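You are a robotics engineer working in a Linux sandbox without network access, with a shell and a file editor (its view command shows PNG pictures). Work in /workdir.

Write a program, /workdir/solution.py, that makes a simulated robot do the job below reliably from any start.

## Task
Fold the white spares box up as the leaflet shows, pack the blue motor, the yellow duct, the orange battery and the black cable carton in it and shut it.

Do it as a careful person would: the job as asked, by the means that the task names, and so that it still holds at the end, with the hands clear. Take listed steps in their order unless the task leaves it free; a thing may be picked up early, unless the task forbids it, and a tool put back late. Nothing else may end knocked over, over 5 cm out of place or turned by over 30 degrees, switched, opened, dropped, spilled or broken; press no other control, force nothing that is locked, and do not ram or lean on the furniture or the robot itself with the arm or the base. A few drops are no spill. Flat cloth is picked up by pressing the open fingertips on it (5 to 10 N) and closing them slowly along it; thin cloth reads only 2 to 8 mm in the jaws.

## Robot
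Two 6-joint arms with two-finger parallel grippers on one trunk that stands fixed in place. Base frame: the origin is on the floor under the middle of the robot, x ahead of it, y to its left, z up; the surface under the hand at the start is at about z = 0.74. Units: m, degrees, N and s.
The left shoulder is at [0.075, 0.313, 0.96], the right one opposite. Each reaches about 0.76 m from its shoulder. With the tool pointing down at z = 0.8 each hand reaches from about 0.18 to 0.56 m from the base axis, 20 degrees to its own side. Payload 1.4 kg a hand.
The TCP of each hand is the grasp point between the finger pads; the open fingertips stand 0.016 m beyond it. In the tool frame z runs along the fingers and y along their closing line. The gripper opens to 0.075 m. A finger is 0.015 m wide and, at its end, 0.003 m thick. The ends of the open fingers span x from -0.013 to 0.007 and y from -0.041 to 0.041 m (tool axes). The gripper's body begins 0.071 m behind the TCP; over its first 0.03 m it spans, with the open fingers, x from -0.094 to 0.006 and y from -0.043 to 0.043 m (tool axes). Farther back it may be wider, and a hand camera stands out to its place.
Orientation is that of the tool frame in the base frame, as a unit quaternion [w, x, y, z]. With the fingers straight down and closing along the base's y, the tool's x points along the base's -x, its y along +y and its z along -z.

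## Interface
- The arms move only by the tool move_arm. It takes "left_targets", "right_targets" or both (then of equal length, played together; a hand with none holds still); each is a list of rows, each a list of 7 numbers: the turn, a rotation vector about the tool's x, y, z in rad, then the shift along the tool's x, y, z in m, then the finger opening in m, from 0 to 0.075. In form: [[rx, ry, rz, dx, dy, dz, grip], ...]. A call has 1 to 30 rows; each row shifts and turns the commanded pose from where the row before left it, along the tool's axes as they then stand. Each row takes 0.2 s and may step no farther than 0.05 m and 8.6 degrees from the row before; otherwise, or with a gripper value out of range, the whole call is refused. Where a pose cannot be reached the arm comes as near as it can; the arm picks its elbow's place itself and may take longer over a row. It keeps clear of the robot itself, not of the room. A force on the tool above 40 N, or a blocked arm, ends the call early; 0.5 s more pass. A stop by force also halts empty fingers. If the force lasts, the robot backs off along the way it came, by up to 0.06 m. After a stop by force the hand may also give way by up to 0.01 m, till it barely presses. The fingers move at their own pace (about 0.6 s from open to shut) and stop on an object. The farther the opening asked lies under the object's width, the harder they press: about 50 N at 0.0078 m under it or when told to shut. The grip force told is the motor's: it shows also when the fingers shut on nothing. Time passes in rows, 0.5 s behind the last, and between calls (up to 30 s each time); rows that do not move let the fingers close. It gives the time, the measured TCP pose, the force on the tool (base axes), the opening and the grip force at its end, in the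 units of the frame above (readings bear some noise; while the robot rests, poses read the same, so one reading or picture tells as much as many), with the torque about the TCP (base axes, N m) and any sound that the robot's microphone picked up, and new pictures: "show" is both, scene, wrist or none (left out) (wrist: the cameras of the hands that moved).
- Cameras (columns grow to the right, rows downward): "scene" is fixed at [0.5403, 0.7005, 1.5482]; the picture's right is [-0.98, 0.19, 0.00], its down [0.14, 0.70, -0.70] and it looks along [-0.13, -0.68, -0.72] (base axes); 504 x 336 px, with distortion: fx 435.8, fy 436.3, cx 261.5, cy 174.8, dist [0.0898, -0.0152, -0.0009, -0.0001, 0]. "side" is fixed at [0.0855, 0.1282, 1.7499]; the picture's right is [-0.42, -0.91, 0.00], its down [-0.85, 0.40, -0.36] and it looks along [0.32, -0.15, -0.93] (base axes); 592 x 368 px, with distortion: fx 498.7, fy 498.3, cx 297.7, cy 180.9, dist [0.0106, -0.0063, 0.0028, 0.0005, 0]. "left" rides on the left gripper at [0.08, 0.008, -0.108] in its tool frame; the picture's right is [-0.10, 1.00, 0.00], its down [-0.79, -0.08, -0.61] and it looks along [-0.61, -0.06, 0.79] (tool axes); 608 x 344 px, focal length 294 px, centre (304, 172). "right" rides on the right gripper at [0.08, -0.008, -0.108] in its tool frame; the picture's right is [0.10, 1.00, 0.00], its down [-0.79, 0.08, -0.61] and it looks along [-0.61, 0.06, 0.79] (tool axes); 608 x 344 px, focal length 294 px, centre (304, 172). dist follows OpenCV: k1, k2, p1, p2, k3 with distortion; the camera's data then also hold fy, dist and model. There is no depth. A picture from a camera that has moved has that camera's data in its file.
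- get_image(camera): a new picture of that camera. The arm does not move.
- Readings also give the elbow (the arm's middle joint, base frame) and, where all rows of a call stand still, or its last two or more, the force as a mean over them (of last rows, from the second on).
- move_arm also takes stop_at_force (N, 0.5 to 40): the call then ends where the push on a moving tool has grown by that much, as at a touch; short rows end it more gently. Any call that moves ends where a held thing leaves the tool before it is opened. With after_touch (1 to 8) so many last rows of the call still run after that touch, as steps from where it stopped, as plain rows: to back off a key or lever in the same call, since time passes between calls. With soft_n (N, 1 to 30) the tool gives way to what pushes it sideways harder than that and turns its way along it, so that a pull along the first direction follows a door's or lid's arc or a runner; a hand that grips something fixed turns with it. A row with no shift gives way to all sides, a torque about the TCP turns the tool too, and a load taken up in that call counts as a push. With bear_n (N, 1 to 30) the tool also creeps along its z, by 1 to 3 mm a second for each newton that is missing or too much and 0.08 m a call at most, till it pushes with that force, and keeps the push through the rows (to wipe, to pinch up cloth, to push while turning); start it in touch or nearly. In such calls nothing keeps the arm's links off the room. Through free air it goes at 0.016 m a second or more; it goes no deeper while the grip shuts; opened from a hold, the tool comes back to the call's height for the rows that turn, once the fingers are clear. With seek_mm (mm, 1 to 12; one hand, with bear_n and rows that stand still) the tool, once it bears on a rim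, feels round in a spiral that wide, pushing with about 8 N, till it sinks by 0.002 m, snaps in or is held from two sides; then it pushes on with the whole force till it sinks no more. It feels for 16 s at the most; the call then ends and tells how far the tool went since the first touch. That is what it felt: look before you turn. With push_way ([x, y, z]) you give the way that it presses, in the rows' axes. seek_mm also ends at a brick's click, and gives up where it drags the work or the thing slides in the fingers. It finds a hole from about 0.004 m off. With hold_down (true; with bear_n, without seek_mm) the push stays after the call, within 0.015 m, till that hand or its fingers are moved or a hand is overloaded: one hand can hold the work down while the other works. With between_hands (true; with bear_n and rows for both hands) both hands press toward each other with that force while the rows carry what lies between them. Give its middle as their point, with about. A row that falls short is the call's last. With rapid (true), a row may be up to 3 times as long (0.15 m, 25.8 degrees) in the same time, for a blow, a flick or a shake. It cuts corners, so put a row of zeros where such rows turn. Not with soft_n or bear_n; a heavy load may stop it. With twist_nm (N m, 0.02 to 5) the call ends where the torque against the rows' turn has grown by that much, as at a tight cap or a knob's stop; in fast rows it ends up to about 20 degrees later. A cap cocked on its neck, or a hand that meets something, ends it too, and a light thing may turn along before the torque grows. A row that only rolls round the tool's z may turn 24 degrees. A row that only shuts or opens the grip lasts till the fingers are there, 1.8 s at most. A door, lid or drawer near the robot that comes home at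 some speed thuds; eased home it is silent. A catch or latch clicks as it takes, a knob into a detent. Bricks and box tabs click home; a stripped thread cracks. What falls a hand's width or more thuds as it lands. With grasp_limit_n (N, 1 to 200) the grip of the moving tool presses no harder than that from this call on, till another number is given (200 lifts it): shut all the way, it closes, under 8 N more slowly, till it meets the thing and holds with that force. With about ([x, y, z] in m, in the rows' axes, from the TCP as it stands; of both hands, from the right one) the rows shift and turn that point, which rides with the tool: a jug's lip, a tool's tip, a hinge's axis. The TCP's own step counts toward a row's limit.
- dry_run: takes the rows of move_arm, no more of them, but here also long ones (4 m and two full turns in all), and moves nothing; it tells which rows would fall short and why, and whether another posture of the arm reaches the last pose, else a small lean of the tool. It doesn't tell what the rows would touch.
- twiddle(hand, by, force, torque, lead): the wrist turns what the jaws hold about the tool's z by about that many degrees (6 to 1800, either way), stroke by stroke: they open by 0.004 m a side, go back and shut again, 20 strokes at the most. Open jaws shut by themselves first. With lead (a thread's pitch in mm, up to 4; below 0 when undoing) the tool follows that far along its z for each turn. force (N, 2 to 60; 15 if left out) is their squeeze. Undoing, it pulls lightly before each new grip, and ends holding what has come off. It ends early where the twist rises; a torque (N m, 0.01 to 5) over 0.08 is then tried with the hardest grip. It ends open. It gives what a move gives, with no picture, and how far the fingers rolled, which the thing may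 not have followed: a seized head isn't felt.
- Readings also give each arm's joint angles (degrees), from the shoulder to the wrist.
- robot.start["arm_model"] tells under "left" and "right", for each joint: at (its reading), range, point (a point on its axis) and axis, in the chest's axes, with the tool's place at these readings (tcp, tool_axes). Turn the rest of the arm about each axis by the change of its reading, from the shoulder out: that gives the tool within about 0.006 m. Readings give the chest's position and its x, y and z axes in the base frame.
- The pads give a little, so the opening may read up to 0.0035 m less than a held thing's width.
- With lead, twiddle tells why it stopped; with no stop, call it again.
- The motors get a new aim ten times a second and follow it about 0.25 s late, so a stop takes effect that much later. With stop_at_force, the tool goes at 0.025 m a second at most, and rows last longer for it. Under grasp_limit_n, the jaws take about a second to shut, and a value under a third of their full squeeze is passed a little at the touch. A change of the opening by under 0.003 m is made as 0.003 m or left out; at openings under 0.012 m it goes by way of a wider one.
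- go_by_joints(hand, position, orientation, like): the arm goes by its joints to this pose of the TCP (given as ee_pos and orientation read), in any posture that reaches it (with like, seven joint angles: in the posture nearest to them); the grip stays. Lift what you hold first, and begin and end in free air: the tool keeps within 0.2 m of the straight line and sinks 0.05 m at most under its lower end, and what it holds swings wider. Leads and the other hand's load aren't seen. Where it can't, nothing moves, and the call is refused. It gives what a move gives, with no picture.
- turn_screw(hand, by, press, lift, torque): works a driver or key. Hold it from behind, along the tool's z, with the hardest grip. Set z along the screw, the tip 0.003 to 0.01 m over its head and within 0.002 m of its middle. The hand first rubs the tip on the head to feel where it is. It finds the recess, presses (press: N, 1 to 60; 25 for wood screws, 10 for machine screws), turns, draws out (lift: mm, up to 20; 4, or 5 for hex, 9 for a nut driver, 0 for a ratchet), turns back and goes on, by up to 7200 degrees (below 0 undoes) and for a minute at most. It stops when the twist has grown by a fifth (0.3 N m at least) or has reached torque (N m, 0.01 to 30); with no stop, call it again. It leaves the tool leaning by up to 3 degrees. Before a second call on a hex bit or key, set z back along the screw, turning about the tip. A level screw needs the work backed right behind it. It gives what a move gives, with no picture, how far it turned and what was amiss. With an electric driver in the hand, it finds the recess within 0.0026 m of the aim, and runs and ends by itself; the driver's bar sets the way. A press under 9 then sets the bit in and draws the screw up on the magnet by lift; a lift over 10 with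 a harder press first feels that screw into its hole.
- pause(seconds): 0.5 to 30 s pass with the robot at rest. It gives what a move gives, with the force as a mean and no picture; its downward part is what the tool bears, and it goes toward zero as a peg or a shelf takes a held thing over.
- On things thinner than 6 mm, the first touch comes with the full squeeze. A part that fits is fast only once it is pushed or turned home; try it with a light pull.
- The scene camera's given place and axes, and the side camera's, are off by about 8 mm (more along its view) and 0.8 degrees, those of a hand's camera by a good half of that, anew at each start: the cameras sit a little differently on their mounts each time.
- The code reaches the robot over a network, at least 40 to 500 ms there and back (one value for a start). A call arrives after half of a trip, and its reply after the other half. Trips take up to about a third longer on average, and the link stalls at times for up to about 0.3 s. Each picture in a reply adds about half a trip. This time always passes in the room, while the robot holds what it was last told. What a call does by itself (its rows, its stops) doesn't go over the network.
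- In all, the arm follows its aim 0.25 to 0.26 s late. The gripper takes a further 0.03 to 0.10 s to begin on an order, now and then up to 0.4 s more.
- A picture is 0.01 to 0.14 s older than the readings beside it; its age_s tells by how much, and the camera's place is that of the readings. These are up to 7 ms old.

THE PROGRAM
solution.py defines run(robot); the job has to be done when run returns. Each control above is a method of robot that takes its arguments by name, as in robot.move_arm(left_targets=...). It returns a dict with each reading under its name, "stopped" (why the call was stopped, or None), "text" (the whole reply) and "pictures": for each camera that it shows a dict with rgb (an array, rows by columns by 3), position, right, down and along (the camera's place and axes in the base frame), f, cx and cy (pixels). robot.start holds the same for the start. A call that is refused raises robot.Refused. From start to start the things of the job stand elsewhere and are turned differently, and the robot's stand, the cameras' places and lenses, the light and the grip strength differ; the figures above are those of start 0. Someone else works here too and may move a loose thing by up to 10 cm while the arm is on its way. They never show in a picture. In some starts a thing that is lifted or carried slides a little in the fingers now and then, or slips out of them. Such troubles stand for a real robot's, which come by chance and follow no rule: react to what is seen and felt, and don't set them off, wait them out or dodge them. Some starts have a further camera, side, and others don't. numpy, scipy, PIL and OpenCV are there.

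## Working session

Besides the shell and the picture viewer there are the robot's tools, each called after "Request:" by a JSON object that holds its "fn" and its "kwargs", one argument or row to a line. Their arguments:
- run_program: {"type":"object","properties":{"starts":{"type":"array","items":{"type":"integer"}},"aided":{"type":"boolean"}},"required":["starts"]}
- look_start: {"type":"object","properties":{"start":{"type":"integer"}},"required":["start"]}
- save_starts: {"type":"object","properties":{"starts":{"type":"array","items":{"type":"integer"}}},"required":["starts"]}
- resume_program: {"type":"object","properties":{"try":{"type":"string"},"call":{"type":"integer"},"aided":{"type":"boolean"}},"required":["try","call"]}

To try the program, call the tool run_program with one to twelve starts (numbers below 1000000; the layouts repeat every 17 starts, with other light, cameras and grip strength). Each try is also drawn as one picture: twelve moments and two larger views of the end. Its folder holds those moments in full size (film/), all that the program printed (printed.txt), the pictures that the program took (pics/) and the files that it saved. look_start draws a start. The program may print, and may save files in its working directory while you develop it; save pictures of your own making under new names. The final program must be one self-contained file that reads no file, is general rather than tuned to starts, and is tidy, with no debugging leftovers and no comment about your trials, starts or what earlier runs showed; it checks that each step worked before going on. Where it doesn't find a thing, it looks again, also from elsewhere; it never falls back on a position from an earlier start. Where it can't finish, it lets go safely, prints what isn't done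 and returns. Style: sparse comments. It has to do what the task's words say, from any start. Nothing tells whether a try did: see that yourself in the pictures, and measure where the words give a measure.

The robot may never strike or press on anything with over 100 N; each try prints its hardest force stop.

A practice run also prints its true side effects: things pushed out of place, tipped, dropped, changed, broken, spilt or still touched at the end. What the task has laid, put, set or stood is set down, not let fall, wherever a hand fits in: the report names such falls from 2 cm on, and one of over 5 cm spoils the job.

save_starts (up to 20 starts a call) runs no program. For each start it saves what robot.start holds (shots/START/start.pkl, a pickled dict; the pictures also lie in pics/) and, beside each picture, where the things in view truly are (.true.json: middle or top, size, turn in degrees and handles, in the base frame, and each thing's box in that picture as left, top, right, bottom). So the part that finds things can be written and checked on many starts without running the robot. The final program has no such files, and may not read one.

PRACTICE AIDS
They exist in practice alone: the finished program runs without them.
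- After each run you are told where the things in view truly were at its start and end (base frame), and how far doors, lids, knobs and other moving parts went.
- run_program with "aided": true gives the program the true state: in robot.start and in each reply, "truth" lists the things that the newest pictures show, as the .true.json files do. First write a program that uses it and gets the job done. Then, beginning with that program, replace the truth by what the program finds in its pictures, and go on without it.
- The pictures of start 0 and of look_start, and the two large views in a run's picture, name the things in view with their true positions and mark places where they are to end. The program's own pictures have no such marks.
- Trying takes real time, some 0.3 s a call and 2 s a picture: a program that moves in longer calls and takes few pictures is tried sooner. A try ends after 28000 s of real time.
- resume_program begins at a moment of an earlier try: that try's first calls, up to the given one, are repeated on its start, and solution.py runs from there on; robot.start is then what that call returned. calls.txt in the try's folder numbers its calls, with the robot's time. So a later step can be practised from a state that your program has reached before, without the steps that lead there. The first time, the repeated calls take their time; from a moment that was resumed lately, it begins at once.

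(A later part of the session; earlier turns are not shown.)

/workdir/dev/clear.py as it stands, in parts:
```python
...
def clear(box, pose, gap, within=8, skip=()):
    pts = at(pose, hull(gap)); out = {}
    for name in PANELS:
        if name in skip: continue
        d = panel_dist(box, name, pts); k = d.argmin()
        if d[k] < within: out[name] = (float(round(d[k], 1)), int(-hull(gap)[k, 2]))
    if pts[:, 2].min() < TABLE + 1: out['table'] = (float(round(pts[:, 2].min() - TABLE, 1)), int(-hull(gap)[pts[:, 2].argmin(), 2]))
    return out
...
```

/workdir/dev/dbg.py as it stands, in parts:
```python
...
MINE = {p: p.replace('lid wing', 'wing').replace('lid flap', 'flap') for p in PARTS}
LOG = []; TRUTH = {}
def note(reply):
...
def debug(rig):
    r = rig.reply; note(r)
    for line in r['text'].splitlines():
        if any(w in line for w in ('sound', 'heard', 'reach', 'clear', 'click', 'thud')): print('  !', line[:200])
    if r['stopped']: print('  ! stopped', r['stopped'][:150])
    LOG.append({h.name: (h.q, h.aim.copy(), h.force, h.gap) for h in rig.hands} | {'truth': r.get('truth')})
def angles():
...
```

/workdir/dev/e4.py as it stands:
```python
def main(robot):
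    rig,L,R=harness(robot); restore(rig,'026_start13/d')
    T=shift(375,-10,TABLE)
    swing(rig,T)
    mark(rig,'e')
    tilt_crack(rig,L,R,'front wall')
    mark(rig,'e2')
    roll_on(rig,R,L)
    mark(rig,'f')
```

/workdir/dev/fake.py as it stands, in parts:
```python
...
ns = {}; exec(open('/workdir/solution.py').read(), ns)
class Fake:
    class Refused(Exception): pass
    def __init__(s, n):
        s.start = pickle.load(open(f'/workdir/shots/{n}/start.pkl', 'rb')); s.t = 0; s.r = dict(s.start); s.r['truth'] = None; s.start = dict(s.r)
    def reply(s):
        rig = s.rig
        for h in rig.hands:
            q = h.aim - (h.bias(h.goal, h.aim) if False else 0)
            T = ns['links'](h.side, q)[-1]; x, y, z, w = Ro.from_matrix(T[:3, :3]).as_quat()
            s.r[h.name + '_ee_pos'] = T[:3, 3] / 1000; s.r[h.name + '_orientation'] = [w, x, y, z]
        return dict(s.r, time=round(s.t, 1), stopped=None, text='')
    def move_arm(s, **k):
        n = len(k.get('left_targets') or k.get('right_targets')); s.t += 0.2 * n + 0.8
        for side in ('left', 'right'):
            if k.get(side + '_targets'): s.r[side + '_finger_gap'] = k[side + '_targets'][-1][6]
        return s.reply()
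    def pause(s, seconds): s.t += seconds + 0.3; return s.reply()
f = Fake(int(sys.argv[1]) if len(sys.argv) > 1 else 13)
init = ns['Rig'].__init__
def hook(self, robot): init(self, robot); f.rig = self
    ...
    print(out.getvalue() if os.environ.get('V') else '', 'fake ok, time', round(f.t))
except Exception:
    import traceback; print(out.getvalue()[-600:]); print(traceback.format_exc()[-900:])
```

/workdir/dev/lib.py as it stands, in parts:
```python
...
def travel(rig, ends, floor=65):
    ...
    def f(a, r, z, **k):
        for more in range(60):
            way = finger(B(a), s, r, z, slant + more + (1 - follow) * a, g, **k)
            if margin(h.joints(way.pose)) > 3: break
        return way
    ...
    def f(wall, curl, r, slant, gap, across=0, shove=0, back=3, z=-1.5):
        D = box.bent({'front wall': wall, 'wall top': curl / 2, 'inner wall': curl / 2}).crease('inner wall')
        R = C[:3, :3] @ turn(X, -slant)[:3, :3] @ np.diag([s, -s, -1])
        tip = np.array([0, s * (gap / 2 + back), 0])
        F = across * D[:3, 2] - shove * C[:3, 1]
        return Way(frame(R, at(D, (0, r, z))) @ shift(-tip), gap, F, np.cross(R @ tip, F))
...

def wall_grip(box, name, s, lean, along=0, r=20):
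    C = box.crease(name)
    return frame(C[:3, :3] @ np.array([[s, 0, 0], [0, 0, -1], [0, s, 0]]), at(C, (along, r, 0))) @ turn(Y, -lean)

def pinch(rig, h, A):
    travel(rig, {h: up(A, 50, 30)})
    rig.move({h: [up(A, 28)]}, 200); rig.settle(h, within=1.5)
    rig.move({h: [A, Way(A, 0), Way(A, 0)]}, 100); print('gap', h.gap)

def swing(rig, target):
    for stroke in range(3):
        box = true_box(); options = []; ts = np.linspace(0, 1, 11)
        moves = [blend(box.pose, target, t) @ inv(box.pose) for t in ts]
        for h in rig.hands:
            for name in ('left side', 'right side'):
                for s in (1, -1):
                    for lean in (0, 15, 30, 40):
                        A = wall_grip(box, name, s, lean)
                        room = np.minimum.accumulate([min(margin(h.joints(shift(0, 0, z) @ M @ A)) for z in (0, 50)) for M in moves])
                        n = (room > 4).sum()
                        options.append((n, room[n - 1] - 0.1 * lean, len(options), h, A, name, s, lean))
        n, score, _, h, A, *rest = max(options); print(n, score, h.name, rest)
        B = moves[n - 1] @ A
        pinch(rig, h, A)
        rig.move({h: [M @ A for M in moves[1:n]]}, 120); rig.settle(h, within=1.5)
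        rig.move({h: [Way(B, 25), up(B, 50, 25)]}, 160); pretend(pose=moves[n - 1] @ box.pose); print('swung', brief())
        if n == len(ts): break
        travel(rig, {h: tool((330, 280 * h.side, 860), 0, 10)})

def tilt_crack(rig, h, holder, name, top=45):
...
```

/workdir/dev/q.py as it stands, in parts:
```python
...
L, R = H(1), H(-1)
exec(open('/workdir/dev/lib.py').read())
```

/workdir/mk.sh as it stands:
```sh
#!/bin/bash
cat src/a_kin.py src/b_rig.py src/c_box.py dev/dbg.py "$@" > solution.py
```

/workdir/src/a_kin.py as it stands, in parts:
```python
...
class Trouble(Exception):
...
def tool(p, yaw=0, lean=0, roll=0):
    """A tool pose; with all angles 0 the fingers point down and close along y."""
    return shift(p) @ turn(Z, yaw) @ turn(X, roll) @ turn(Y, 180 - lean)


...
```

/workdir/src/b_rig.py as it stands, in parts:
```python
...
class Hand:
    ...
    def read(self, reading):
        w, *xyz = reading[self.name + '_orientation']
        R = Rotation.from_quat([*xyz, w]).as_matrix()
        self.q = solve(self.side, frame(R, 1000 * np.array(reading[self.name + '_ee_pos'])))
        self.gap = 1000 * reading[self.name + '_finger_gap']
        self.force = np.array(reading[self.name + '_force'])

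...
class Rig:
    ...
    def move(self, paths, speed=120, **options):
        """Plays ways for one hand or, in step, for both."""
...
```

Request:
{"fn": "resume_program", "kwargs": {
  "try": "026_start13",
  "call": 148,
  "aided": true
}}

```text
start 13: the program crashed; ended at 320 s after 25 calls; force stops 0; side effects: kit box right side is still touched; picture: runs/032_start13/film.png
truly, at the start (base frame, m): white spares box middle [0.365, 0.034, 0.741], turned -98.0 degrees; blue motor middle [0.445, 0.357, 0.754], turned -2.0 degrees; white spares box inside top [0.367, 0.034, 0.743], turned -98.0 degrees; yellow duct middle [0.388, 0.245, 0.753], turned -75.0 degrees; orange battery middle [0.396, -0.182, 0.75], turned -99.0 degrees; black cable carton middle [0.605, -0.148, 0.749], turned 174.0 degrees; white spares box right side middle [0.347, -0.087, 0.741], turned to 0.0 degrees (shut 90.0, open 0.0); white spares box right front ear middle [0.267, -0.075, 0.741], turned to -0.0 degrees (shut 90.0, open 0.0); white spares box left front ear middle [0.302, 0.166, 0.741], turned to -0.0 degrees (shut 90.0, open 0.0); white spares box left side middle [0.383, 0.155, 0.741], turned to 0.0 degrees (shut 90.0, open 0.0); white spares box right back ear middle [0.426, -0.098, 0.741], turned to 0.0 degrees (shut 90.0, open 0.0); white spares box front wall middle [0.286, 0.045, 0.741], turned to -0.0 degrees (shut 90.0, open 0.0); white spares box left back ear middle [0.461, 0.143, 0.741], turned to 0.0 degrees (shut 90.0, open 0.0); white spares box wall top middle [0.263, 0.049, 0.741], turned to -0.0 degrees (shut 90.0, open 0.0); white spares box inner wall middle [0.239, 0.052, 0.741], turned to -0.0 degrees (shut 90.0, open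 0.0); white spares box back wall middle [0.444, 0.022, 0.741], turned to -0.0 degrees (shut 90.0, open 0.0)
truly, at the end (base frame, m): white spares box middle [0.354, 0.014, 0.774], turned -97.0 degrees; blue motor middle [0.445, 0.357, 0.754], turned -2.0 degrees; white spares box inside top [0.356, 0.014, 0.775], turned -97.0 degrees; yellow duct middle [0.319, 0.341, 0.753], turned -75.0 degrees; orange battery middle [0.329, -0.253, 0.75], turned 179.0 degrees; black cable carton middle [0.611, -0.151, 0.749], turned 173.0 degrees; white spares box right side middle [0.343, -0.097, 0.811], turned to 42.6 degrees (shut 90.0, open 0.0); white spares box front wall middle [0.276, 0.026, 0.786], turned to 0.9 degrees (shut 90.0, open 0.0); white spares box right front ear middle [0.291, -0.068, 0.834], turned to 85.1 degrees (shut 90.0, open 0.0); white spares box wall top middle [0.253, 0.029, 0.79], turned to 0.9 degrees (shut 90.0, open 0.0); white spares box inner wall middle [0.23, 0.033, 0.794], turned to 0.5 degrees (shut 90.0, open 0.0); white spares box right back ear middle [0.408, -0.088, 0.814], turned to 74.3 degrees (shut 90.0, open 0.0); white spares box left front ear middle [0.31, 0.103, 0.79], turned to 83.9 degrees (shut 90.0, open 0.0); white spares box left side middle [0.37, 0.119, 0.773], turned to 82.4 degrees (shut 90.0, open 0.0); white spares box back wall middle [0.432, 0.003, 0.766], turned to 9.7 degrees (shut 90.0, open 0.0); white spares box left back ear middle [0.427, 0.089, 0.771], turned to 76.0 degrees (shut 90.0, open 0.0)
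truly, parts that move: white spares box right side turns from 90 (shut) to 0 (open) degrees: 0 at the start, 0 to 83.8 on the way, 42.6 at the end; white spares box right front ear turns from 90 (shut) to 0 (open) degrees: -0 at the start, -0 to 85.2 on the way, 85.1 at the end; white spares box left front ear turns from 90 (shut) to 0 (open) degrees: -0 at the start, -0 to 84.1 on the way, 83.9 at the end; white spares box left side turns from 90 (shut) to 0 (open) degrees: 0 at the start, 0 to 82.5 on the way, 82.4 at the end; white spares box right back ear turns from 90 (shut) to 0 (open) degrees: 0 at the start, 0 to 85.1 on the way, 74.3 at the end; white spares box front wall turns from 90 (shut) to 0 (open) degrees: -0 at the start, -0.2 to 2.7 on the way, 0.9 at the end; white spares box left back ear turns from 90 (shut) to 0 (open) degrees: 0 at the start, 0 to 76.3 on the way, 76 at the end; white spares box wall top turns from 90 (shut) to 0 (open) degrees: -0 at the start, -0 to 0.9 on the way, 0.9 at the end
11 32.29680782926827 right ['right side', 1, 40]
gap 2.2
  ! right hand out of reach, approached as far as the arm can: row 18 (row 18: the arm would meet the other arm; short by 0.007 m and 4.0 degrees)
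  ! right hand out of reach, approached as far as the arm can: row 1 (row 1: the arm would meet the other arm; short by 0.018 m and 6.0 degrees)
swung [389 -29 742 y-17 t0] LS=82.5 RS=83.7
MARK e time 288.2 call 155
['left side', 1, 40, np.float64(36.910405516415736)]
gap 0.0
[-0.2  0.9  1.9] [339 45 744 y-88 t3] LS=82.4 RS=43.7 FW=0.9 WT=0.9 BW=10.4 LID=7.9
[-0.2  0.3  0.1] [340 45 744 y-88 t3] LS=82.4 RS=43.8 FW=0.9 WT=0.9 BW=10.4 LID=7.9
[-0.5  0.5  1.8] [341 45 744 y-88 t3] LS=82.4 RS=43.9 FW=0.9 WT=0.9 BW=10.4 LID=7.9
[-0.8  0.3  3.4] [342 45 744 y-88 t2] LS=82.4 RS=43.9 FW=0.9 WT=0.9 BW=10.4 LID=7.9
[-0.5 -0.1  2.8] [343 45 744 y-88 t2] LS=82.4 RS=44.0 FW=0.9 WT=0.9 BW=10.3 LID=7.9
back [345 45 743 y-88 t2] LS=82.4 RS=44.2 FW=0.9 WT=0.9 BW=10.3 LID=7.9
cracked [354 14 774 y-97 t14] LS=82.4 RS=42.6 FW=0.9 WT=0.9 BW=9.7 LID=7.9
MARK e2 time 319.6 call 173
Traceback (most recent call last):
  File "solution.py", line 354, in run
    main(robot)
    ~~~~^^^^^^^
  File "solution.py", line 657, in main
    roll_on(rig,R,L)
    ~~~~~~~^^^^^^^^^
  File "solution.py", line 568, in roll_on
    travel(rig, {h: up(f(0, 0, 54, 35, 0, z=6), 60), holder: up(T, 70, 0)})
    ~~~~~~^^^^^^^^^^^^^^^^^^^^^^^^^^^^^^^^^^^^^^^^^^^^^^^^^^^^^^^^^^^^^^^^^
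  File "solution.py", line 430, in travel
    if margin(q1) < 0.2: raise Trouble(f'{h.name} cannot reach {end.pose[:3,3]} {q1}')
                         ^^^^^^^^^^^^^^^^^^^^^^^^^^^^^^^^^^^^^^^^^^^^^^^^^^^^^^^^^^^^^
<run_path>.Trouble: right cannot reach [191.9  33.9 805.8] [ 82.4  24.  123.   36.6 124.  179.5]
```

```bash
cd /workdir && head -16 $(ls -d runs/* | tail -1)/printed.txt | cut -c1-200
```

```text
11 32.29680782926827 right ['right side', 1, 40]
gap 2.2
  ! right hand out of reach, approached as far as the arm can: row 18 (row 18: the arm would meet the other arm; short by 0.007 m and 4.0 degrees)
  ! right hand out of reach, approached as far as the arm can: row 1 (row 1: the arm would meet the other arm; short by 0.018 m and 6.0 degrees)
swung [389 -29 742 y-17 t0] LS=82.5 RS=83.7
MARK e time 288.2 call 155
['left side', 1, 40, np.float64(36.910405516415736)]
gap 0.0
[-0.2  0.9  1.9] [339 45 744 y-88 t3] LS=82.4 RS=43.7 FW=0.9 WT=0.9 BW=10.4 LID=7.9
[-0.2  0.3  0.1] [340 45 744 y-88 t3] LS=82.4 RS=43.8 FW=0.9 WT=0.9 BW=10.4 LID=7.9
[-0.5  0.5  1.8] [341 45 744 y-88 t3] LS=82.4 RS=43.9 FW=0.9 WT=0.9 BW=10.4 LID=7.9
[-0.8  0.3  3.4] [342 45 744 y-88 t2] LS=82.4 RS=43.9 FW=0.9 WT=0.9 BW=10.4 LID=7.9
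[-0.5 -0.1  2.8] [343 45 744 y-88 t2] LS=82.4 RS=44.0 FW=0.9 WT=0.9 BW=10.3 LID=7.9
back [345 45 743 y-88 t2] LS=82.4 RS=44.2 FW=0.9 WT=0.9 BW=10.3 LID=7.9
cracked [354 14 774 y-97 t14] LS=82.4 RS=42.6 FW=0.9 WT=0.9 BW=9.7 LID=7.9
MARK e2 time 319.6 call 173
```

```bash
cd /workdir && python - <<'EOF'
s=open('/workdir/dev/fake.py').read()
s=s.replace("class Fake:\n","""if 'hull' not in ns: exec(open('/workdir/dev/clear.py').read(), ns)
from scipy.spatial import cKDTree
WARN = []
def body(h, q, gap):
    F = ns['links'](h.side, q); tip = F[-1] @ ns['shift'](ns['TCP_TO_TIP'])
    tip = ns['shift'](h.fix[6:9]) @ tip
    pts = ns['at'](tip, ns['hull'](gap)[::5])
    sph = np.array([F[i][:3, 3] * (1 - t) + F[i + 1][:3, 3] * t for i in (2, 3) for t in np.linspace(0, 1, 8)])
    return np.r_[pts, sph], np.r_[np.zeros(len(pts)), np.full(len(sph), 42)]
row0 = ns['Hand'].row
def row(h, aim, grip):
    out = row0(h, aim, grip); h.g = grip
    o = [x for x in f.rig.hands if x is not h][0]
    (A, ra), (B, rb) = body(h, h.aim, grip), body(o, o.aim, getattr(o, 'g', 75))
    d = (np.linalg.norm(A[::3, None] - B[None, ::3], axis=2) - ra[::3, None] - rb[None, ::3]).min() if np.linalg.norm(A[0] - B[0]) < 400 else 99
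    import traceback
    who = lambda: [x.name for x in traceback.extract_stack()[-9:-3] if x.name not in ('run', '<module>', 'move', 'send')]
    if d < 12: WARN.append(f'arms {d:.0f} {who()}')
    m = (A[:, 0] - ra < 165) & (A[:, 2] - ra < 897) & (abs(A[:, 1]) < 425)
    if m.any(): WARN.append(f'plate {h.name} {who()}')
    return out
ns['Hand'].row = row
class Fake:
""")
s=s.replace("except Exception:\n","    for w in dict.fromkeys(WARN): print('WARN', w)\nexcept Exception:\n")
s=s.replace("init = ns['Rig'].__init__","""rest0 = ns.get('restore')
def restore(rig, *a, **k):
    rest0(rig, *a, **k)
    for h in rig.hands: h.q = h.aim.copy()
ns['restore'] = restore
init = ns['Rig'].__init__""")
open('/workdir/dev/fake.py','w').write(s)
s=open('/workdir/dev/dbg.py').read()
s=s.replace("    LOG.append({h.name","    if (r['stopped'] or 'short by' in r['text']) and STRICT[0]: raise Trouble('stopped')\n    LOG.append({h.name").replace("LOG = [];","STRICT = [True]; LOG = [];")
open('/workdir/dev/dbg.py','w').write(s)
s=open('/workdir/dev/lib.py').read()
s=s.replace("        pinch(rig, h, A)\n        rig.move({h: [M @ A for M in moves[1:n]]}","        aside(rig, *[o for o in rig.hands if o is not h])\n        pinch(rig, h, A)\n        rig.move({h: [M @ A for M in moves[1:n]]}")
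s=s.replace("        travel(rig, {h: tool((330, 280 * h.side, 860), 0, 10)})\n","")
s=s.replace("def wall_grip(","def aside(rig, *hands):\n    travel(rig, {h: tool((330, 260 * h.side, 870), -20 * h.side, 10) for h in hands})\n\ndef wall_grip(")
open('/workdir/dev/lib.py','w').write(s)
EOF
./mk.sh dev/clear.py dev/lib.py dev/e4.py; python dev/fake.py
```

```text
 fake ok, time 73
```

Request:
{"fn": "resume_program", "kwargs": {
  "try": "026_start13",
  "call": 148,
  "aided": true
}}

```text
start 13: the program ran to its end; ended at 356 s after 48 calls; force stops 0; side effects: none; picture: runs/033_start13/film.png
truly, at the start (base frame, m): white spares box middle [0.365, 0.034, 0.741], turned -98.0 degrees; blue motor middle [0.445, 0.357, 0.754], turned -2.0 degrees; white spares box inside top [0.367, 0.034, 0.743], turned -98.0 degrees; yellow duct middle [0.388, 0.245, 0.753], turned -75.0 degrees; orange battery middle [0.396, -0.182, 0.75], turned -99.0 degrees; black cable carton middle [0.605, -0.148, 0.749], turned 174.0 degrees; white spares box right side middle [0.347, -0.087, 0.741], turned to 0.0 degrees (shut 90.0, open 0.0); white spares box right front ear middle [0.267, -0.075, 0.741], turned to -0.0 degrees (shut 90.0, open 0.0); white spares box left front ear middle [0.302, 0.166, 0.741], turned to -0.0 degrees (shut 90.0, open 0.0); white spares box left side middle [0.383, 0.155, 0.741], turned to 0.0 degrees (shut 90.0, open 0.0); white spares box right back ear middle [0.426, -0.098, 0.741], turned to 0.0 degrees (shut 90.0, open 0.0); white spares box front wall middle [0.286, 0.045, 0.741], turned to -0.0 degrees (shut 90.0, open 0.0); white spares box left back ear middle [0.461, 0.143, 0.741], turned to 0.0 degrees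 (shut 90.0, open 0.0); white spares box wall top middle [0.263, 0.049, 0.741], turned to -0.0 degrees (shut 90.0, open 0.0); white spares box inner wall middle [0.239, 0.052, 0.741], turned to -0.0 degrees (shut 90.0, open 0.0); white spares box back wall middle [0.444, 0.022, 0.741], turned to -0.0 degrees (shut 90.0, open 0.0)
truly, at the end (base frame, m): white spares box middle [0.373, -0.011, 0.741], turned -2.0 degrees; blue motor middle [0.445, 0.357, 0.754], turned -2.0 degrees; white spares box inside top [0.373, -0.009, 0.743], turned -2.0 degrees; yellow duct middle [0.319, 0.341, 0.753], turned -75.0 degrees; orange battery middle [0.329, -0.253, 0.75], turned 179.0 degrees; black cable carton middle [0.615, -0.151, 0.749], turned 170.0 degrees; white spares box inner wall middle [0.371, -0.09, 0.8], turned to 7.0 degrees (shut 90.0, open 0.0); white spares box wall top middle [0.371, -0.094, 0.778], turned to 42.4 degrees (shut 90.0, open 0.0); white spares box left back ear middle [0.294, 0.053, 0.764], turned to 76.2 degrees (shut 90.0, open 0.0); white spares box front wall middle [0.371, -0.082, 0.758], turned to 52.3 degrees (shut 90.0, open 0.0); white spares box back wall middle [0.375, 0.069, 0.742], turned to 0.1 degrees (shut 90.0, open 0.0); white spares box left side middle [0.27, -0.008, 0.762], turned to 84.3 degrees (shut 90.0, open 0.0); white spares box left front ear middle [0.294, -0.067, 0.764], turned to 84.6 degrees (shut 90.0, open 0.0); white spares box right front ear middle [0.45, -0.07, 0.765], turned to 85.6 degrees (shut 90.0, open 0.0); white spares box right back ear middle [0.455, 0.045, 0.764], turned to 85.0 degrees (shut 90.0, open 0.0); white spares box right side middle [0.477, -0.013, 0.762], turned to 83.7 degrees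 (shut 90.0, open 0.0)
truly, parts that move: white spares box right side turns from 90 (shut) to 0 (open) degrees: 0 at the start, 0 to 85.3 on the way, 83.7 at the end; white spares box right front ear turns from 90 (shut) to 0 (open) degrees: -0 at the start, -0 to 115.4 on the way, 85.6 at the end; white spares box left front ear turns from 90 (shut) to 0 (open) degrees: -0 at the start, -0 to 113 on the way, 84.6 at the end; white spares box left side turns from 90 (shut) to 0 (open) degrees: 0 at the start, 0 to 85.3 on the way, 84.3 at the end; white spares box right back ear turns from 90 (shut) to 0 (open) degrees: 0 at the start, 0 to 85.1 on the way, 85 at the end; white spares box front wall turns from 90 (shut) to 0 (open) degrees: -0 at the start, -0 to 93.3 on the way, 52.3 at the end; white spares box left back ear turns from 90 (shut) to 0 (open) degrees: 0 at the start, 0 to 76.3 on the way, 76.2 at the end; white spares box wall top turns from 90 (shut) to 0 (open) degrees: -0 at the start, -0.5 to 73.6 on the way, 42.4 at the end
11 32.29680782926827 right ['right side', 1, 40]
gap 2.2
swung [376 -9 741 y-1 t0] LS=82.5 RS=82.6
MARK e time 291.8 call 156
['left side', 1, 40, np.float64(31.69632212606801)]
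gap 2.2
[-1.8  3.5  7.4] [373 -11 751 y-2 t9] LS=81.8 RS=82.6 FW=9.2
[-0.7  1.4  1.7] [373 -13 760 y-2 t18] LS=82.1 RS=82.6 FW=18.0 WT=0.8
[-0.4  0.9  1.5] [373 -16 768 y-2 t27] LS=82.3 RS=82.6 FW=27.0 WT=0.8
[-0.4  0.6  2.1] [373 -21 776 y-2 t36] LS=82.5 RS=82.6 FW=36.0 WT=0.8
[-0.2  0.2  1.4] [373 -27 783 y-2 t45] LS=82.7 RS=82.6 FW=45.2 WT=0.8
back [373 -10 742 y-2 t0] LS=81.9 RS=82.6 WT=0.8
cracked [373 -10 741 y-2 t0] LS=82.0 RS=82.6 FW=9.0 WT=0.8
MARK e2 time 322.1 call 173
scoop [-0.2 87.6  2.4] [373 -10 741 y-2 t0] LS=82.0 RS=82.6 FW=8.2
(15, 5) [   0.4 -142.3   23.6] 0.0 [-0.2  5.4 -1.8] [373 -10 741 y-2 t0] LS=82.0 RS=82.6 FW=20.1 WT=1.3 IW=0.9
(35, 22) [   0.5 -114.5   57.2] 0.0 [0.3 4.1 0.1] [373 -10 741 y-2 t0] LS=82.0 RS=82.6 FW=43.2 WT=8.5 IW=7.2
(60, 24) [  0.8 -83.3  70.3] 9.4 [-0.2  1.4  0.7] [373 -10 741 y-2 t0] LS=81.6 RS=82.6 FW=71.8 WT=7.7 IW=6.5
(80, 26) [  0.5 -67.9  71.7] 30.2 [-0.6  2.2 -2.4] [373 -10 741 y-2 t0] LS=81.4 RS=82.6 FW=90.6 WT=7.0 IW=5.9
(90, 30) [  0.1 -63.3  65.3] 43.4 [-0.5  4.3 -5.2] [373 -10 741 y-2 t0] LS=81.0 RS=82.6 FW=93.1 WT=14.7 IW=11.9
(90, 55) [  0.  -49.6  55.3] 43.7 [ 0.1  3.2 -7.2] [373 -10 741 y-2 t0] LS=80.9 RS=81.4 FW=93.3 WT=38.0 IW=13.1
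(90, 80) [ -0.1 -42.   42.4] 40.9 [-0.3  0.9 -7.4] [373 -10 741 y-2 t0] LS=81.4 RS=81.4 FW=92.9 WT=63.3 IW=13.1
(90, 105) [ -0.5 -41.2  45.1] 37.6 [ -0.3   3.5 -12.8] [373 -10 741 y-2 t0] LS=82.4 RS=82.4 FW=92.8 WT=64.2 IW=17.2
(90, 130) [ -1.  -40.2  47.6] 30.2 [ -0.1   4.9 -14.4] [373 -10 741 y-2 t0] LS=83.4 RS=83.4 FW=92.5 WT=64.9 IW=21.2
(90, 155) [ -1.  -37.1  47.1] 21.4 [  0.5   5.1 -14.7] [373 -10 741 y-2 t0] LS=84.4 RS=84.4 FW=92.0 WT=69.9 IW=16.3
(90, 180) [ -0.8 -37.   46.9] 10.7 [  1.3   4.9 -10.2] [373 -10 741 y-2 t0] LS=84.9 RS=84.9 FW=91.8 WT=72.3 IW=13.6
(90, 180) [ -0.6 -40.   46.7] 0.0 [  1.1   5.2 -10.5] [373 -10 741 y-2 t0] LS=85.2 RS=85.2 FW=91.6 WT=73.3 IW=13.2
0.0 [373 -10 741 y-2 t0] LS=85.3 RS=85.3 FW=91.6 WT=73.6 IW=13.2
rolled [373 -11 741 y-2 t0] LS=84.3 RS=83.7 FW=52.3 WT=42.4 IW=7.0
MARK f time 355.5 call 196
```

```bash
cd /workdir && head -16 $(ls -d runs/* | tail -1)/printed.txt | cut -c1-200
```

```text
11 32.29680782926827 right ['right side', 1, 40]
gap 2.2
swung [376 -9 741 y-1 t0] LS=82.5 RS=82.6
MARK e time 291.8 call 156
['left side', 1, 40, np.float64(31.69632212606801)]
gap 2.2
[-1.8  3.5  7.4] [373 -11 751 y-2 t9] LS=81.8 RS=82.6 FW=9.2
[-0.7  1.4  1.7] [373 -13 760 y-2 t18] LS=82.1 RS=82.6 FW=18.0 WT=0.8
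[-0.4  0.9  1.5] [373 -16 768 y-2 t27] LS=82.3 RS=82.6 FW=27.0 WT=0.8
[-0.4  0.6  2.1] [373 -21 776 y-2 t36] LS=82.5 RS=82.6 FW=36.0 WT=0.8
[-0.2  0.2  1.4] [373 -27 783 y-2 t45] LS=82.7 RS=82.6 FW=45.2 WT=0.8
back [373 -10 742 y-2 t0] LS=81.9 RS=82.6 WT=0.8
cracked [373 -10 741 y-2 t0] LS=82.0 RS=82.6 FW=9.0 WT=0.8
MARK e2 time 322.1 call 173
scoop [-0.2 87.6  2.4] [373 -10 741 y-2 t0] LS=82.0 RS=82.6 FW=8.2
(15, 5) [   0.4 -142.3   23.6] 0.0 [-0.2  5.4 -1.8] [373 -10 741 y-2 t0] LS=82.0 RS=82.6 FW=20.1 WT=1.3 IW=0.9
```

```bash
cd /workdir
python - <<'EOF'
import json,glob
seen=set()
for f in sorted(glob.glob('shots/*/pics/*.true.json')+glob.glob('shots/*/*.true.json')):
    d=json.load(open(f)); d=d if isinstance(d,list) else d.get('things',d)
    for t in d:
        if t['name'] not in seen and any(w in t['name'] for w in('flap','lid','inner','inside','back wall')) or t['name']=='white spares box' and t['name'] not in seen:
            seen.add(t['name']); print({k:v for k,v in t.items() if k not in('box',)})
EOF
grep -h -B9 -A1 "side done" runs/024_start13/printed.txt | cut -c1-150 | head -24; grep -l "LS=1[5-7]\|RS=1[5-7]" runs/*/printed.txt
```

```text
{'name': 'white spares box', 'centre': [0.442, 0.069, 0.741], 'size': [0.203, 0.118, 0.003], 'yaw': 101.0, 'tilt': 0, 'foot_top_z': [0.74, 0.743]}
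{'name': 'white spares box inside', 'top': [0.44, 0.069, 0.743], 'size': [0.176, 0.081], 'yaw': 101.0}
{'name': 'white spares box left lid wing', 'centre': [0.309, -0.071, 0.741], 'handles': [[0.302, -0.082, 0.741]], 'moves': 'turns', 'axis': [-0.98, -0.19, 0.0], 'pivot': [0.309, -0.055, 0.741], 'now': 0.0, 'shut_open': [90.0, 0.0]}
{'name': 'spinner nut', 'centre': [0.315, 0.505, 0.749], 'size': [0.026, 0.026, 0.018], 'yaw': -90.0, 'tilt': 0, 'foot_top_z': [0.74, 0.758]}
{'name': 'white spares box lid', 'centre': [0.29, 0.04, 0.741], 'moves': 'turns', 'axis': [-0.19, 0.98, 0.0], 'pivot': [0.343, 0.05, 0.741], 'now': -0.0, 'shut_open': [90.0, 0.0]}
{'name': 'white spares box lid flap', 'centre': [0.221, 0.026, 0.741], 'handles': [[0.213, 0.025, 0.741]], 'moves': 'turns', 'axis': [-0.19, 0.98, 0.0], 'pivot': [0.237, 0.029, 0.741], 'now': 0.0, 'shut_open': [90.0, 0.0]}
{'name': 'white spares box back wall', 'centre': [0.363, 0.054, 0.741], 'moves': 'turns', 'axis': [-0.19, 0.98, 0.0], 'pivot': [0.384, 0.058, 0.741], 'now': -0.0, 'shut_open': [90.0, 0.0]}
{'name': 'white spares box right lid wing', 'centre': [0.309, 0.234, 0.741], 'handles': [[0.304, 0.246, 0.741]], 'moves': 'turns', 'axis': [0.94, -0.35, 0.0], 'pivot': [0.306, 0.219, 0.741], 'now': 0.0, 'shut_open': [90.0, 0.0]}
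{'name': 'white spares box inner wall', 'centre': [0.209, -0.066, 0.741], 'handles': [[0.198, -0.06, 0.741]], 'moves': 'turns', 'axis': [0.48, 0.88, 0.0], 'pivot': [0.226, -0.075, 0.741], 'now': -0.0, 'shut_open': [90.0, 0.0]}
45 [ 2.  36.3 -1.6] [-1.7 -5.1 -0.9] 33.8
60 [ 2.3 35.1 -2.2] [-1.1 -5.3 -0.8] 51.3
75 [ 2.3 30.6 -0.7] [-0.8 -3.8  0.7] 83.0
90 [ 2.1 31.  -1.4] [-0.9 -3.7 -2.4] 106.7
105 [ 2.3 31.4 -1.7] [-1.  -3.6 -3.8] 117.4
120 [ 2.1 31.4 -2.2] [-0.6 -3.2 -4. ] 134.4
132 [ 2.  31.8 -2. ] [-0.7 -4.3 -7.8] 135.8
143 [ 1.6 31.5 -2.1] [ -1.2  -8.2 -12.3] 141.7
[365 34 741 y-98 t0] LS=146.2 RS=8.7 LF=-27.9 RF=1.2 LB=-27.9 LW=1.4 RW=1.5
side done [365 34 741 y-98 t0] LS=83.9 RS=8.7 LF=-10.6 RF=1.2 LB=-10.7 LW=1.4 RW=1.5
scoop [-4.5 38.5  0. ] [365 34 741 y-98 t0] LS=83.9 RS=11.0 LF=-10.6 RF=1.2 LB=-10.7 LW=1.4 RW=1.5
45 [-4.2 35.3 -5.4] [-0.3  6.  -1.8] 36.4
60 [-3.5 31.5 -2.9] [-0.2  4.8 -1.6] 64.8
75 [-2.9 29.5 -1.9] [ 0.   4.7 -2.1] 87.8
90 [-2.8 29.7 -1. ] [-0.1  3.3 -1. ] 108.3
105 [-2.5 29.9 -0.8] [-0.1  3.4 -1.3] 118.8
120 [-2.4 30.  -0.8] [-0.1  3.1 -1.8] 129.7
132 [-2.2 30.5 -1.1] [ 0.1  4.1 -4.8] 135.6
143 [-1.7 31.  -1.4] [  0.9   8.3 -12.4] 141.2
[365 34 741 y-98 t0] LS=83.9 RS=145.4 LF=-10.6 RF=-25.8 LB=-10.7 RB=-25.8 LW=1.4 RW=1.5
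side done [365 34 741 y-98 t0] LS=83.9 RS=83.2 LF=-10.6 RF=-9.7 LB=-10.7 RB=-9.6 LW=1.4 RW=1.5
MARK b time 98.6 calls 38
runs/011_start13/printed.txt
runs/013_start13/printed.txt
runs/014_start13/printed.txt
runs/015_start13/printed.txt
runs/016_start13/printed.txt
runs/017_start13/printed.txt
runs/020_start13/printed.txt
runs/022_start13/printed.txt
runs/023_start13/printed.txt
```

```bash
cd /workdir && cat dev/e3.py; echo ----; cat dev/e5.py; echo ---; grep -A22 "^def main" runs/026_start13/solution.py; grep -A8 "^def main" runs/024_start13/solution.py; grep -v "^\[" runs/026_start13/printed.txt | cut -c1-170 | head -40
```

```text
def main(robot):
    rig,L,R=harness(robot)
    box=true_box();B=box.pose;n='right side';s=1
    loc=lambda h,s=1:at(inv(B)@h.pose(),(0,-s*h.gap/2,0))
    press(rig,L,B@tool((-45,0,2),90,0,-20),32)
    f=lambda *a,**k:finger(box,n,*a,s=s,**k)
    g=30
    print(f(0,50,-1.5,10,g).pose)
    rig.move({R:[Way(shift(0,0,40)@f(0,50,-1.5,10,g).pose,g),f(0,50,5,10,g),f(0,50,-1.5,10,g,down=7)]},100);print(loc(R))
    N=9
    rig.move({R:[f(0,41,-1.5,10,g,down=5,inward=4),f(0,38,-1.5,10,g,down=4,inward=N)]},30);print(loc(R),R.push(),brief())
    for a in (5,10,15,20,25,30,35):
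        rig.move({R:[f(a,38,-1.5,10,g,inward=N,across=moment(n,a)/41.5)]},30);print(a,loc(R),R.push(),brief())
        if a>7 and angles()[n]<4: break
    rig.move({R:[f(10,38,-1.5,10,g,inward=4),f(10,40,-1.5,10,g),f(10,52,-1.5,20,g)]},30);print(loc(R),brief())
    if angles()[n]<3: return
    rig.move({R:[f(0,52,-1.5,35,g,down=4),f(0,34,-1.5,35,g,down=2,inward=2)]},40);print(loc(R),brief())
    sl=lambda a:np.interp(a,[70,150],[35,10])
    zz=lambda a:np.interp(a,[90,150],[-1.5,-4])
    for a in (15,30,45,60,75,90,105,120,135,150):
        rig.move({R:[f(a,32,zz(a),sl(a),g,across=moment(n,a)/32+np.interp(a,[135,150],[0,10]))]},50);print(a,loc(R),R.push(),brief())
    rig.take(robot.pause(seconds=4));print(brief())
    rig.move({R:[f(a,32,zz(a),sl(a),g,across=max(a-87,0)*5.3/32) for a in (135,120,105,90,80)]+[f(80,60,-1.5,10,g)]},60);print(brief())
    mark(rig,'a')
    def pinch(a,r,g,m=0):
        C=box.bent({n:a}).crease(n)
        return Way(B@tool(at(inv(B)@C,(0,r,0)),90,0,90-a),g,0*Z,m*C[:3,0])
    for d in (-5,-10,-20):
        a=angles()[n];to=a+d
        rig.move({R:[pinch(a,55,30),pinch(a,24,30),pinch(a,24,0),pinch(a,24,0),pinch(to,24,0,5*d)]},100);m=angles()[n]
        rig.move({R:[pinch(to,24,30),pinch(to,55,30)]},100);print('from',a,'forced',m,'rest',angles()[n])
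    a=angles()[n];to=100
    rig.move({R:[pinch(a,55,30),pinch(a,24,30),pinch(a,24,0),pinch(a,24,0),pinch(to,24,0,150)]},100);m=angles()[n]
    rig.move({R:[pinch(85,24,0,50),pinch(70,24,40),pinch(70,55,40)]},100);print('from',a,'forced',m,'rest',angles()[n])
----
def whole_lift(rig, h, holder, sg, N, slant, top, g=30):
    """h lifts the edge at sg*X; holder stands on the opposite flap."""
    box = true_box(); far = 'left side' if sg > 0 else 'right side'; near = 'right side' if sg > 0 else 'left side'
    press(rig, holder, box.pose @ tool((-122 * sg, 0, 2), 90, 0, -10 * sg), 24)
    s = sg
    C = box.bent({near: 0}).crease(near); out, upv = C[:3, 1], C[:3, 2]
    R = C[:3, :3] @ turn(X, -slant)[:3, :3] @ np.diag([s, -s, -1])
    pad = np.array([0, -s * g / 2, 0])
    def f(a, r, z, inward=0, upward=0):
        B = C @ turn(X, a, (0, -203, 0))
        F = -inward * B[:3, 1] + upward * B[:3, 2]
        return Way(frame(R, at(B, (0, r, z - 1.5))) @ shift(-pad), g, F, np.cross(R @ pad, F))
    def now():
        b = true_box(); a = b.angles[far]
        B = C @ turn(X, a, (0, -203, 0)) @ turn(X, b.angles[near])
        return at(inv(B), at(h.pose(), pad)) + [0, 0, 1.5]
    travel(rig, {h: up(f(0, 48, 0), 60)})
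    rig.move({h: [f(0, 48, 6)]}, 200); rig.settle(h, within=1.5)
    rig.move({h: [f(0, 48, 0), f(0, 47, 0, 0, -6)]}, 25)
    z0 = now()[2]
    work(rig, h, [f(0, 41, z0, 2, -3), f(0, 38, z0, N + 1, -3)], 20)
    print('edge', now(), z0, h.push(), brief())
    for a in range(5, top + 1, 5):
        work(rig, h, [f(a, 38, z0, N, 0.5)], 50)
        p = now(); print('  lift', a, p, h.push(), brief())
        if true_box().angles[far] < a - 10: break
    work(rig, h, [f(b, 38, z0, N * 0.7) for b in np.linspace(a, 2, 4)] + [f(2, 50, z0)], 80)
    print('lifted', brief())
    rig.move({x: [Way(x.goal.pose), shift(0, 0, 60) @ x.goal.pose] for x in (h, holder)}, 200)

def slide(rig, h, T, N, way):
    press(rig, h, T, N)
    p0 = h.pose()[:3, 3]
    for F in (2, 4, 6, 8, 10, 12):
        rig.move({h: [Way(T, 0, -N * Z + F * way)]}, 40)
        a = (h.pose()[:3, 3] - p0) @ way
        rig.take(rig.robot.pause(seconds=1))
        print('  slide', F, round(a, 1), round((h.pose()[:3, 3] - p0) @ way, 1), h.push(), brief())
        if a > 20: break
    lift(rig, h)

def main(robot):
    rig,L,R=harness(robot)
    box = true_box()
    press(rig, L, box.pose @ tool((-70, 0, 2), 90, 0, -25), 30)
    slide(rig, R, box.pose @ tool((90, 0, 2), 90), 10, -box.pose[:3, 0])
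    slide(rig, R, box.pose @ tool((190, -70, -1), 90), 10, -box.pose[:3, 0])
    lift(rig, L)
    mark(rig, 'a')
    whole_lift(rig, R, L, 1, 5, 10, 45)
    whole_lift(rig, L, R, -1, 5, 10, 45)
    mark(rig, 'b')
---
def main(robot):
    rig,L,R=harness(robot); restore(rig,'024_start13/b',67)
    for h,o,sg,w in ((R,L,1,'right'),(L,R,-1,'left')):
        box=true_box()
        travel(rig,{h:up(box.pose@tool((110*sg,0,0),90),110)})
        press(rig,o,box.pose@tool((-65*sg,0,3),90,0,-20*sg),18)
        fold_ear(rig,h,w+' front ear'); fold_ear(rig,h,w+' back ear')
        lift(rig,o)
    mark(rig,'b')
    travel(rig,{R:tool((380,-200,830),0)})
    carry(rig,L,'yellow duct',0,shift(320,340,TABLE))
    carry(rig,R,'orange battery',81,shift(330,-255,TABLE)@turn(Z,0))
    mark(rig,'c')
    drag(rig,L,(0,0),shift(400,-20,TABLE),-90)
    mark(rig,'d')
def main(robot):
    rig,L,R=harness(robot); restore(rig,'022_start13/a')
    fold_side(rig,L,R,'left side')
    fold_side(rig,R,L,'right side');mark(rig,'b')
    for h,o,sg,w in ((R,L,1,'right'),(L,R,-1,'left')):
        box=true_box()
        travel(rig,{h:up(box.pose@tool((110*sg,0,0),90),110)})
        press(rig,o,box.pose@tool((-65*sg,0,3),90,0,-20*sg),18)
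        fold_ear(rig,h,w+' front ear'); fold_ear(rig,h,w+' back ear')
ear gap 2.0 6.300000000000001 152 [365 33 741 y-98 t0] LS=83.8 RS=83.5 LF=-10.6 RF=6.4 LB=-10.6 RB=-9.6 LW=1.3 RW=1.5
ear done [365 33 741 y-98 t0] LS=83.8 RS=83.5 LF=-10.6 RF=85.6 LB=-10.6 RB=-9.6 LW=1.3 RW=1.5
ear gap 2.0 -9.6 152 [365 33 741 y-98 t0] LS=83.8 RS=83.2 LF=-10.6 RF=85.6 LB=-10.6 RB=-10.3 LW=1.3 RW=1.3
ear done [365 33 741 y-98 t0] LS=83.8 RS=83.3 LF=-10.6 RF=85.5 LB=-10.6 RB=85.5 LW=1.3 RW=1.3
ear gap 2.0 41.4 152 [366 33 741 y-99 t0] LS=82.7 RS=83.3 LF=41.4 RF=85.5 LB=-10.6 RB=85.5 LW=1.3 RW=1.3
ear done [365 34 741 y-98 t0] LS=82.4 RS=83.3 LF=84.6 RF=85.5 LB=-10.6 RB=85.5 LW=1.3 RW=1.3
ear gap 2.0 -10.6 136 [365 35 741 y-98 t0] LS=81.4 RS=83.3 LF=84.6 RF=85.5 LB=-9.6 RB=85.5 LW=1.2 RW=1.3
ear done [365 35 741 y-98 t0] LS=82.5 RS=83.3 LF=84.6 RF=85.5 LB=76.8 RB=85.5 LW=1.2 RW=1.3
MARK b time 216.6 call 115
yellow duct gap 49.0
placed [0.319, 0.341, 0.753] -75.0
orange battery gap 19.099999999999998
placed [0.329, -0.253, 0.75] 179.0
MARK c time 261.9 call 143
dragged [393 -1 741 y-95 t0] LS=82.5 RS=83.3 LF=84.1 RF=85.2 LB=76.3 RB=85.1 LW=1.2 RW=1.3
MARK d time 274.9 call 148
```

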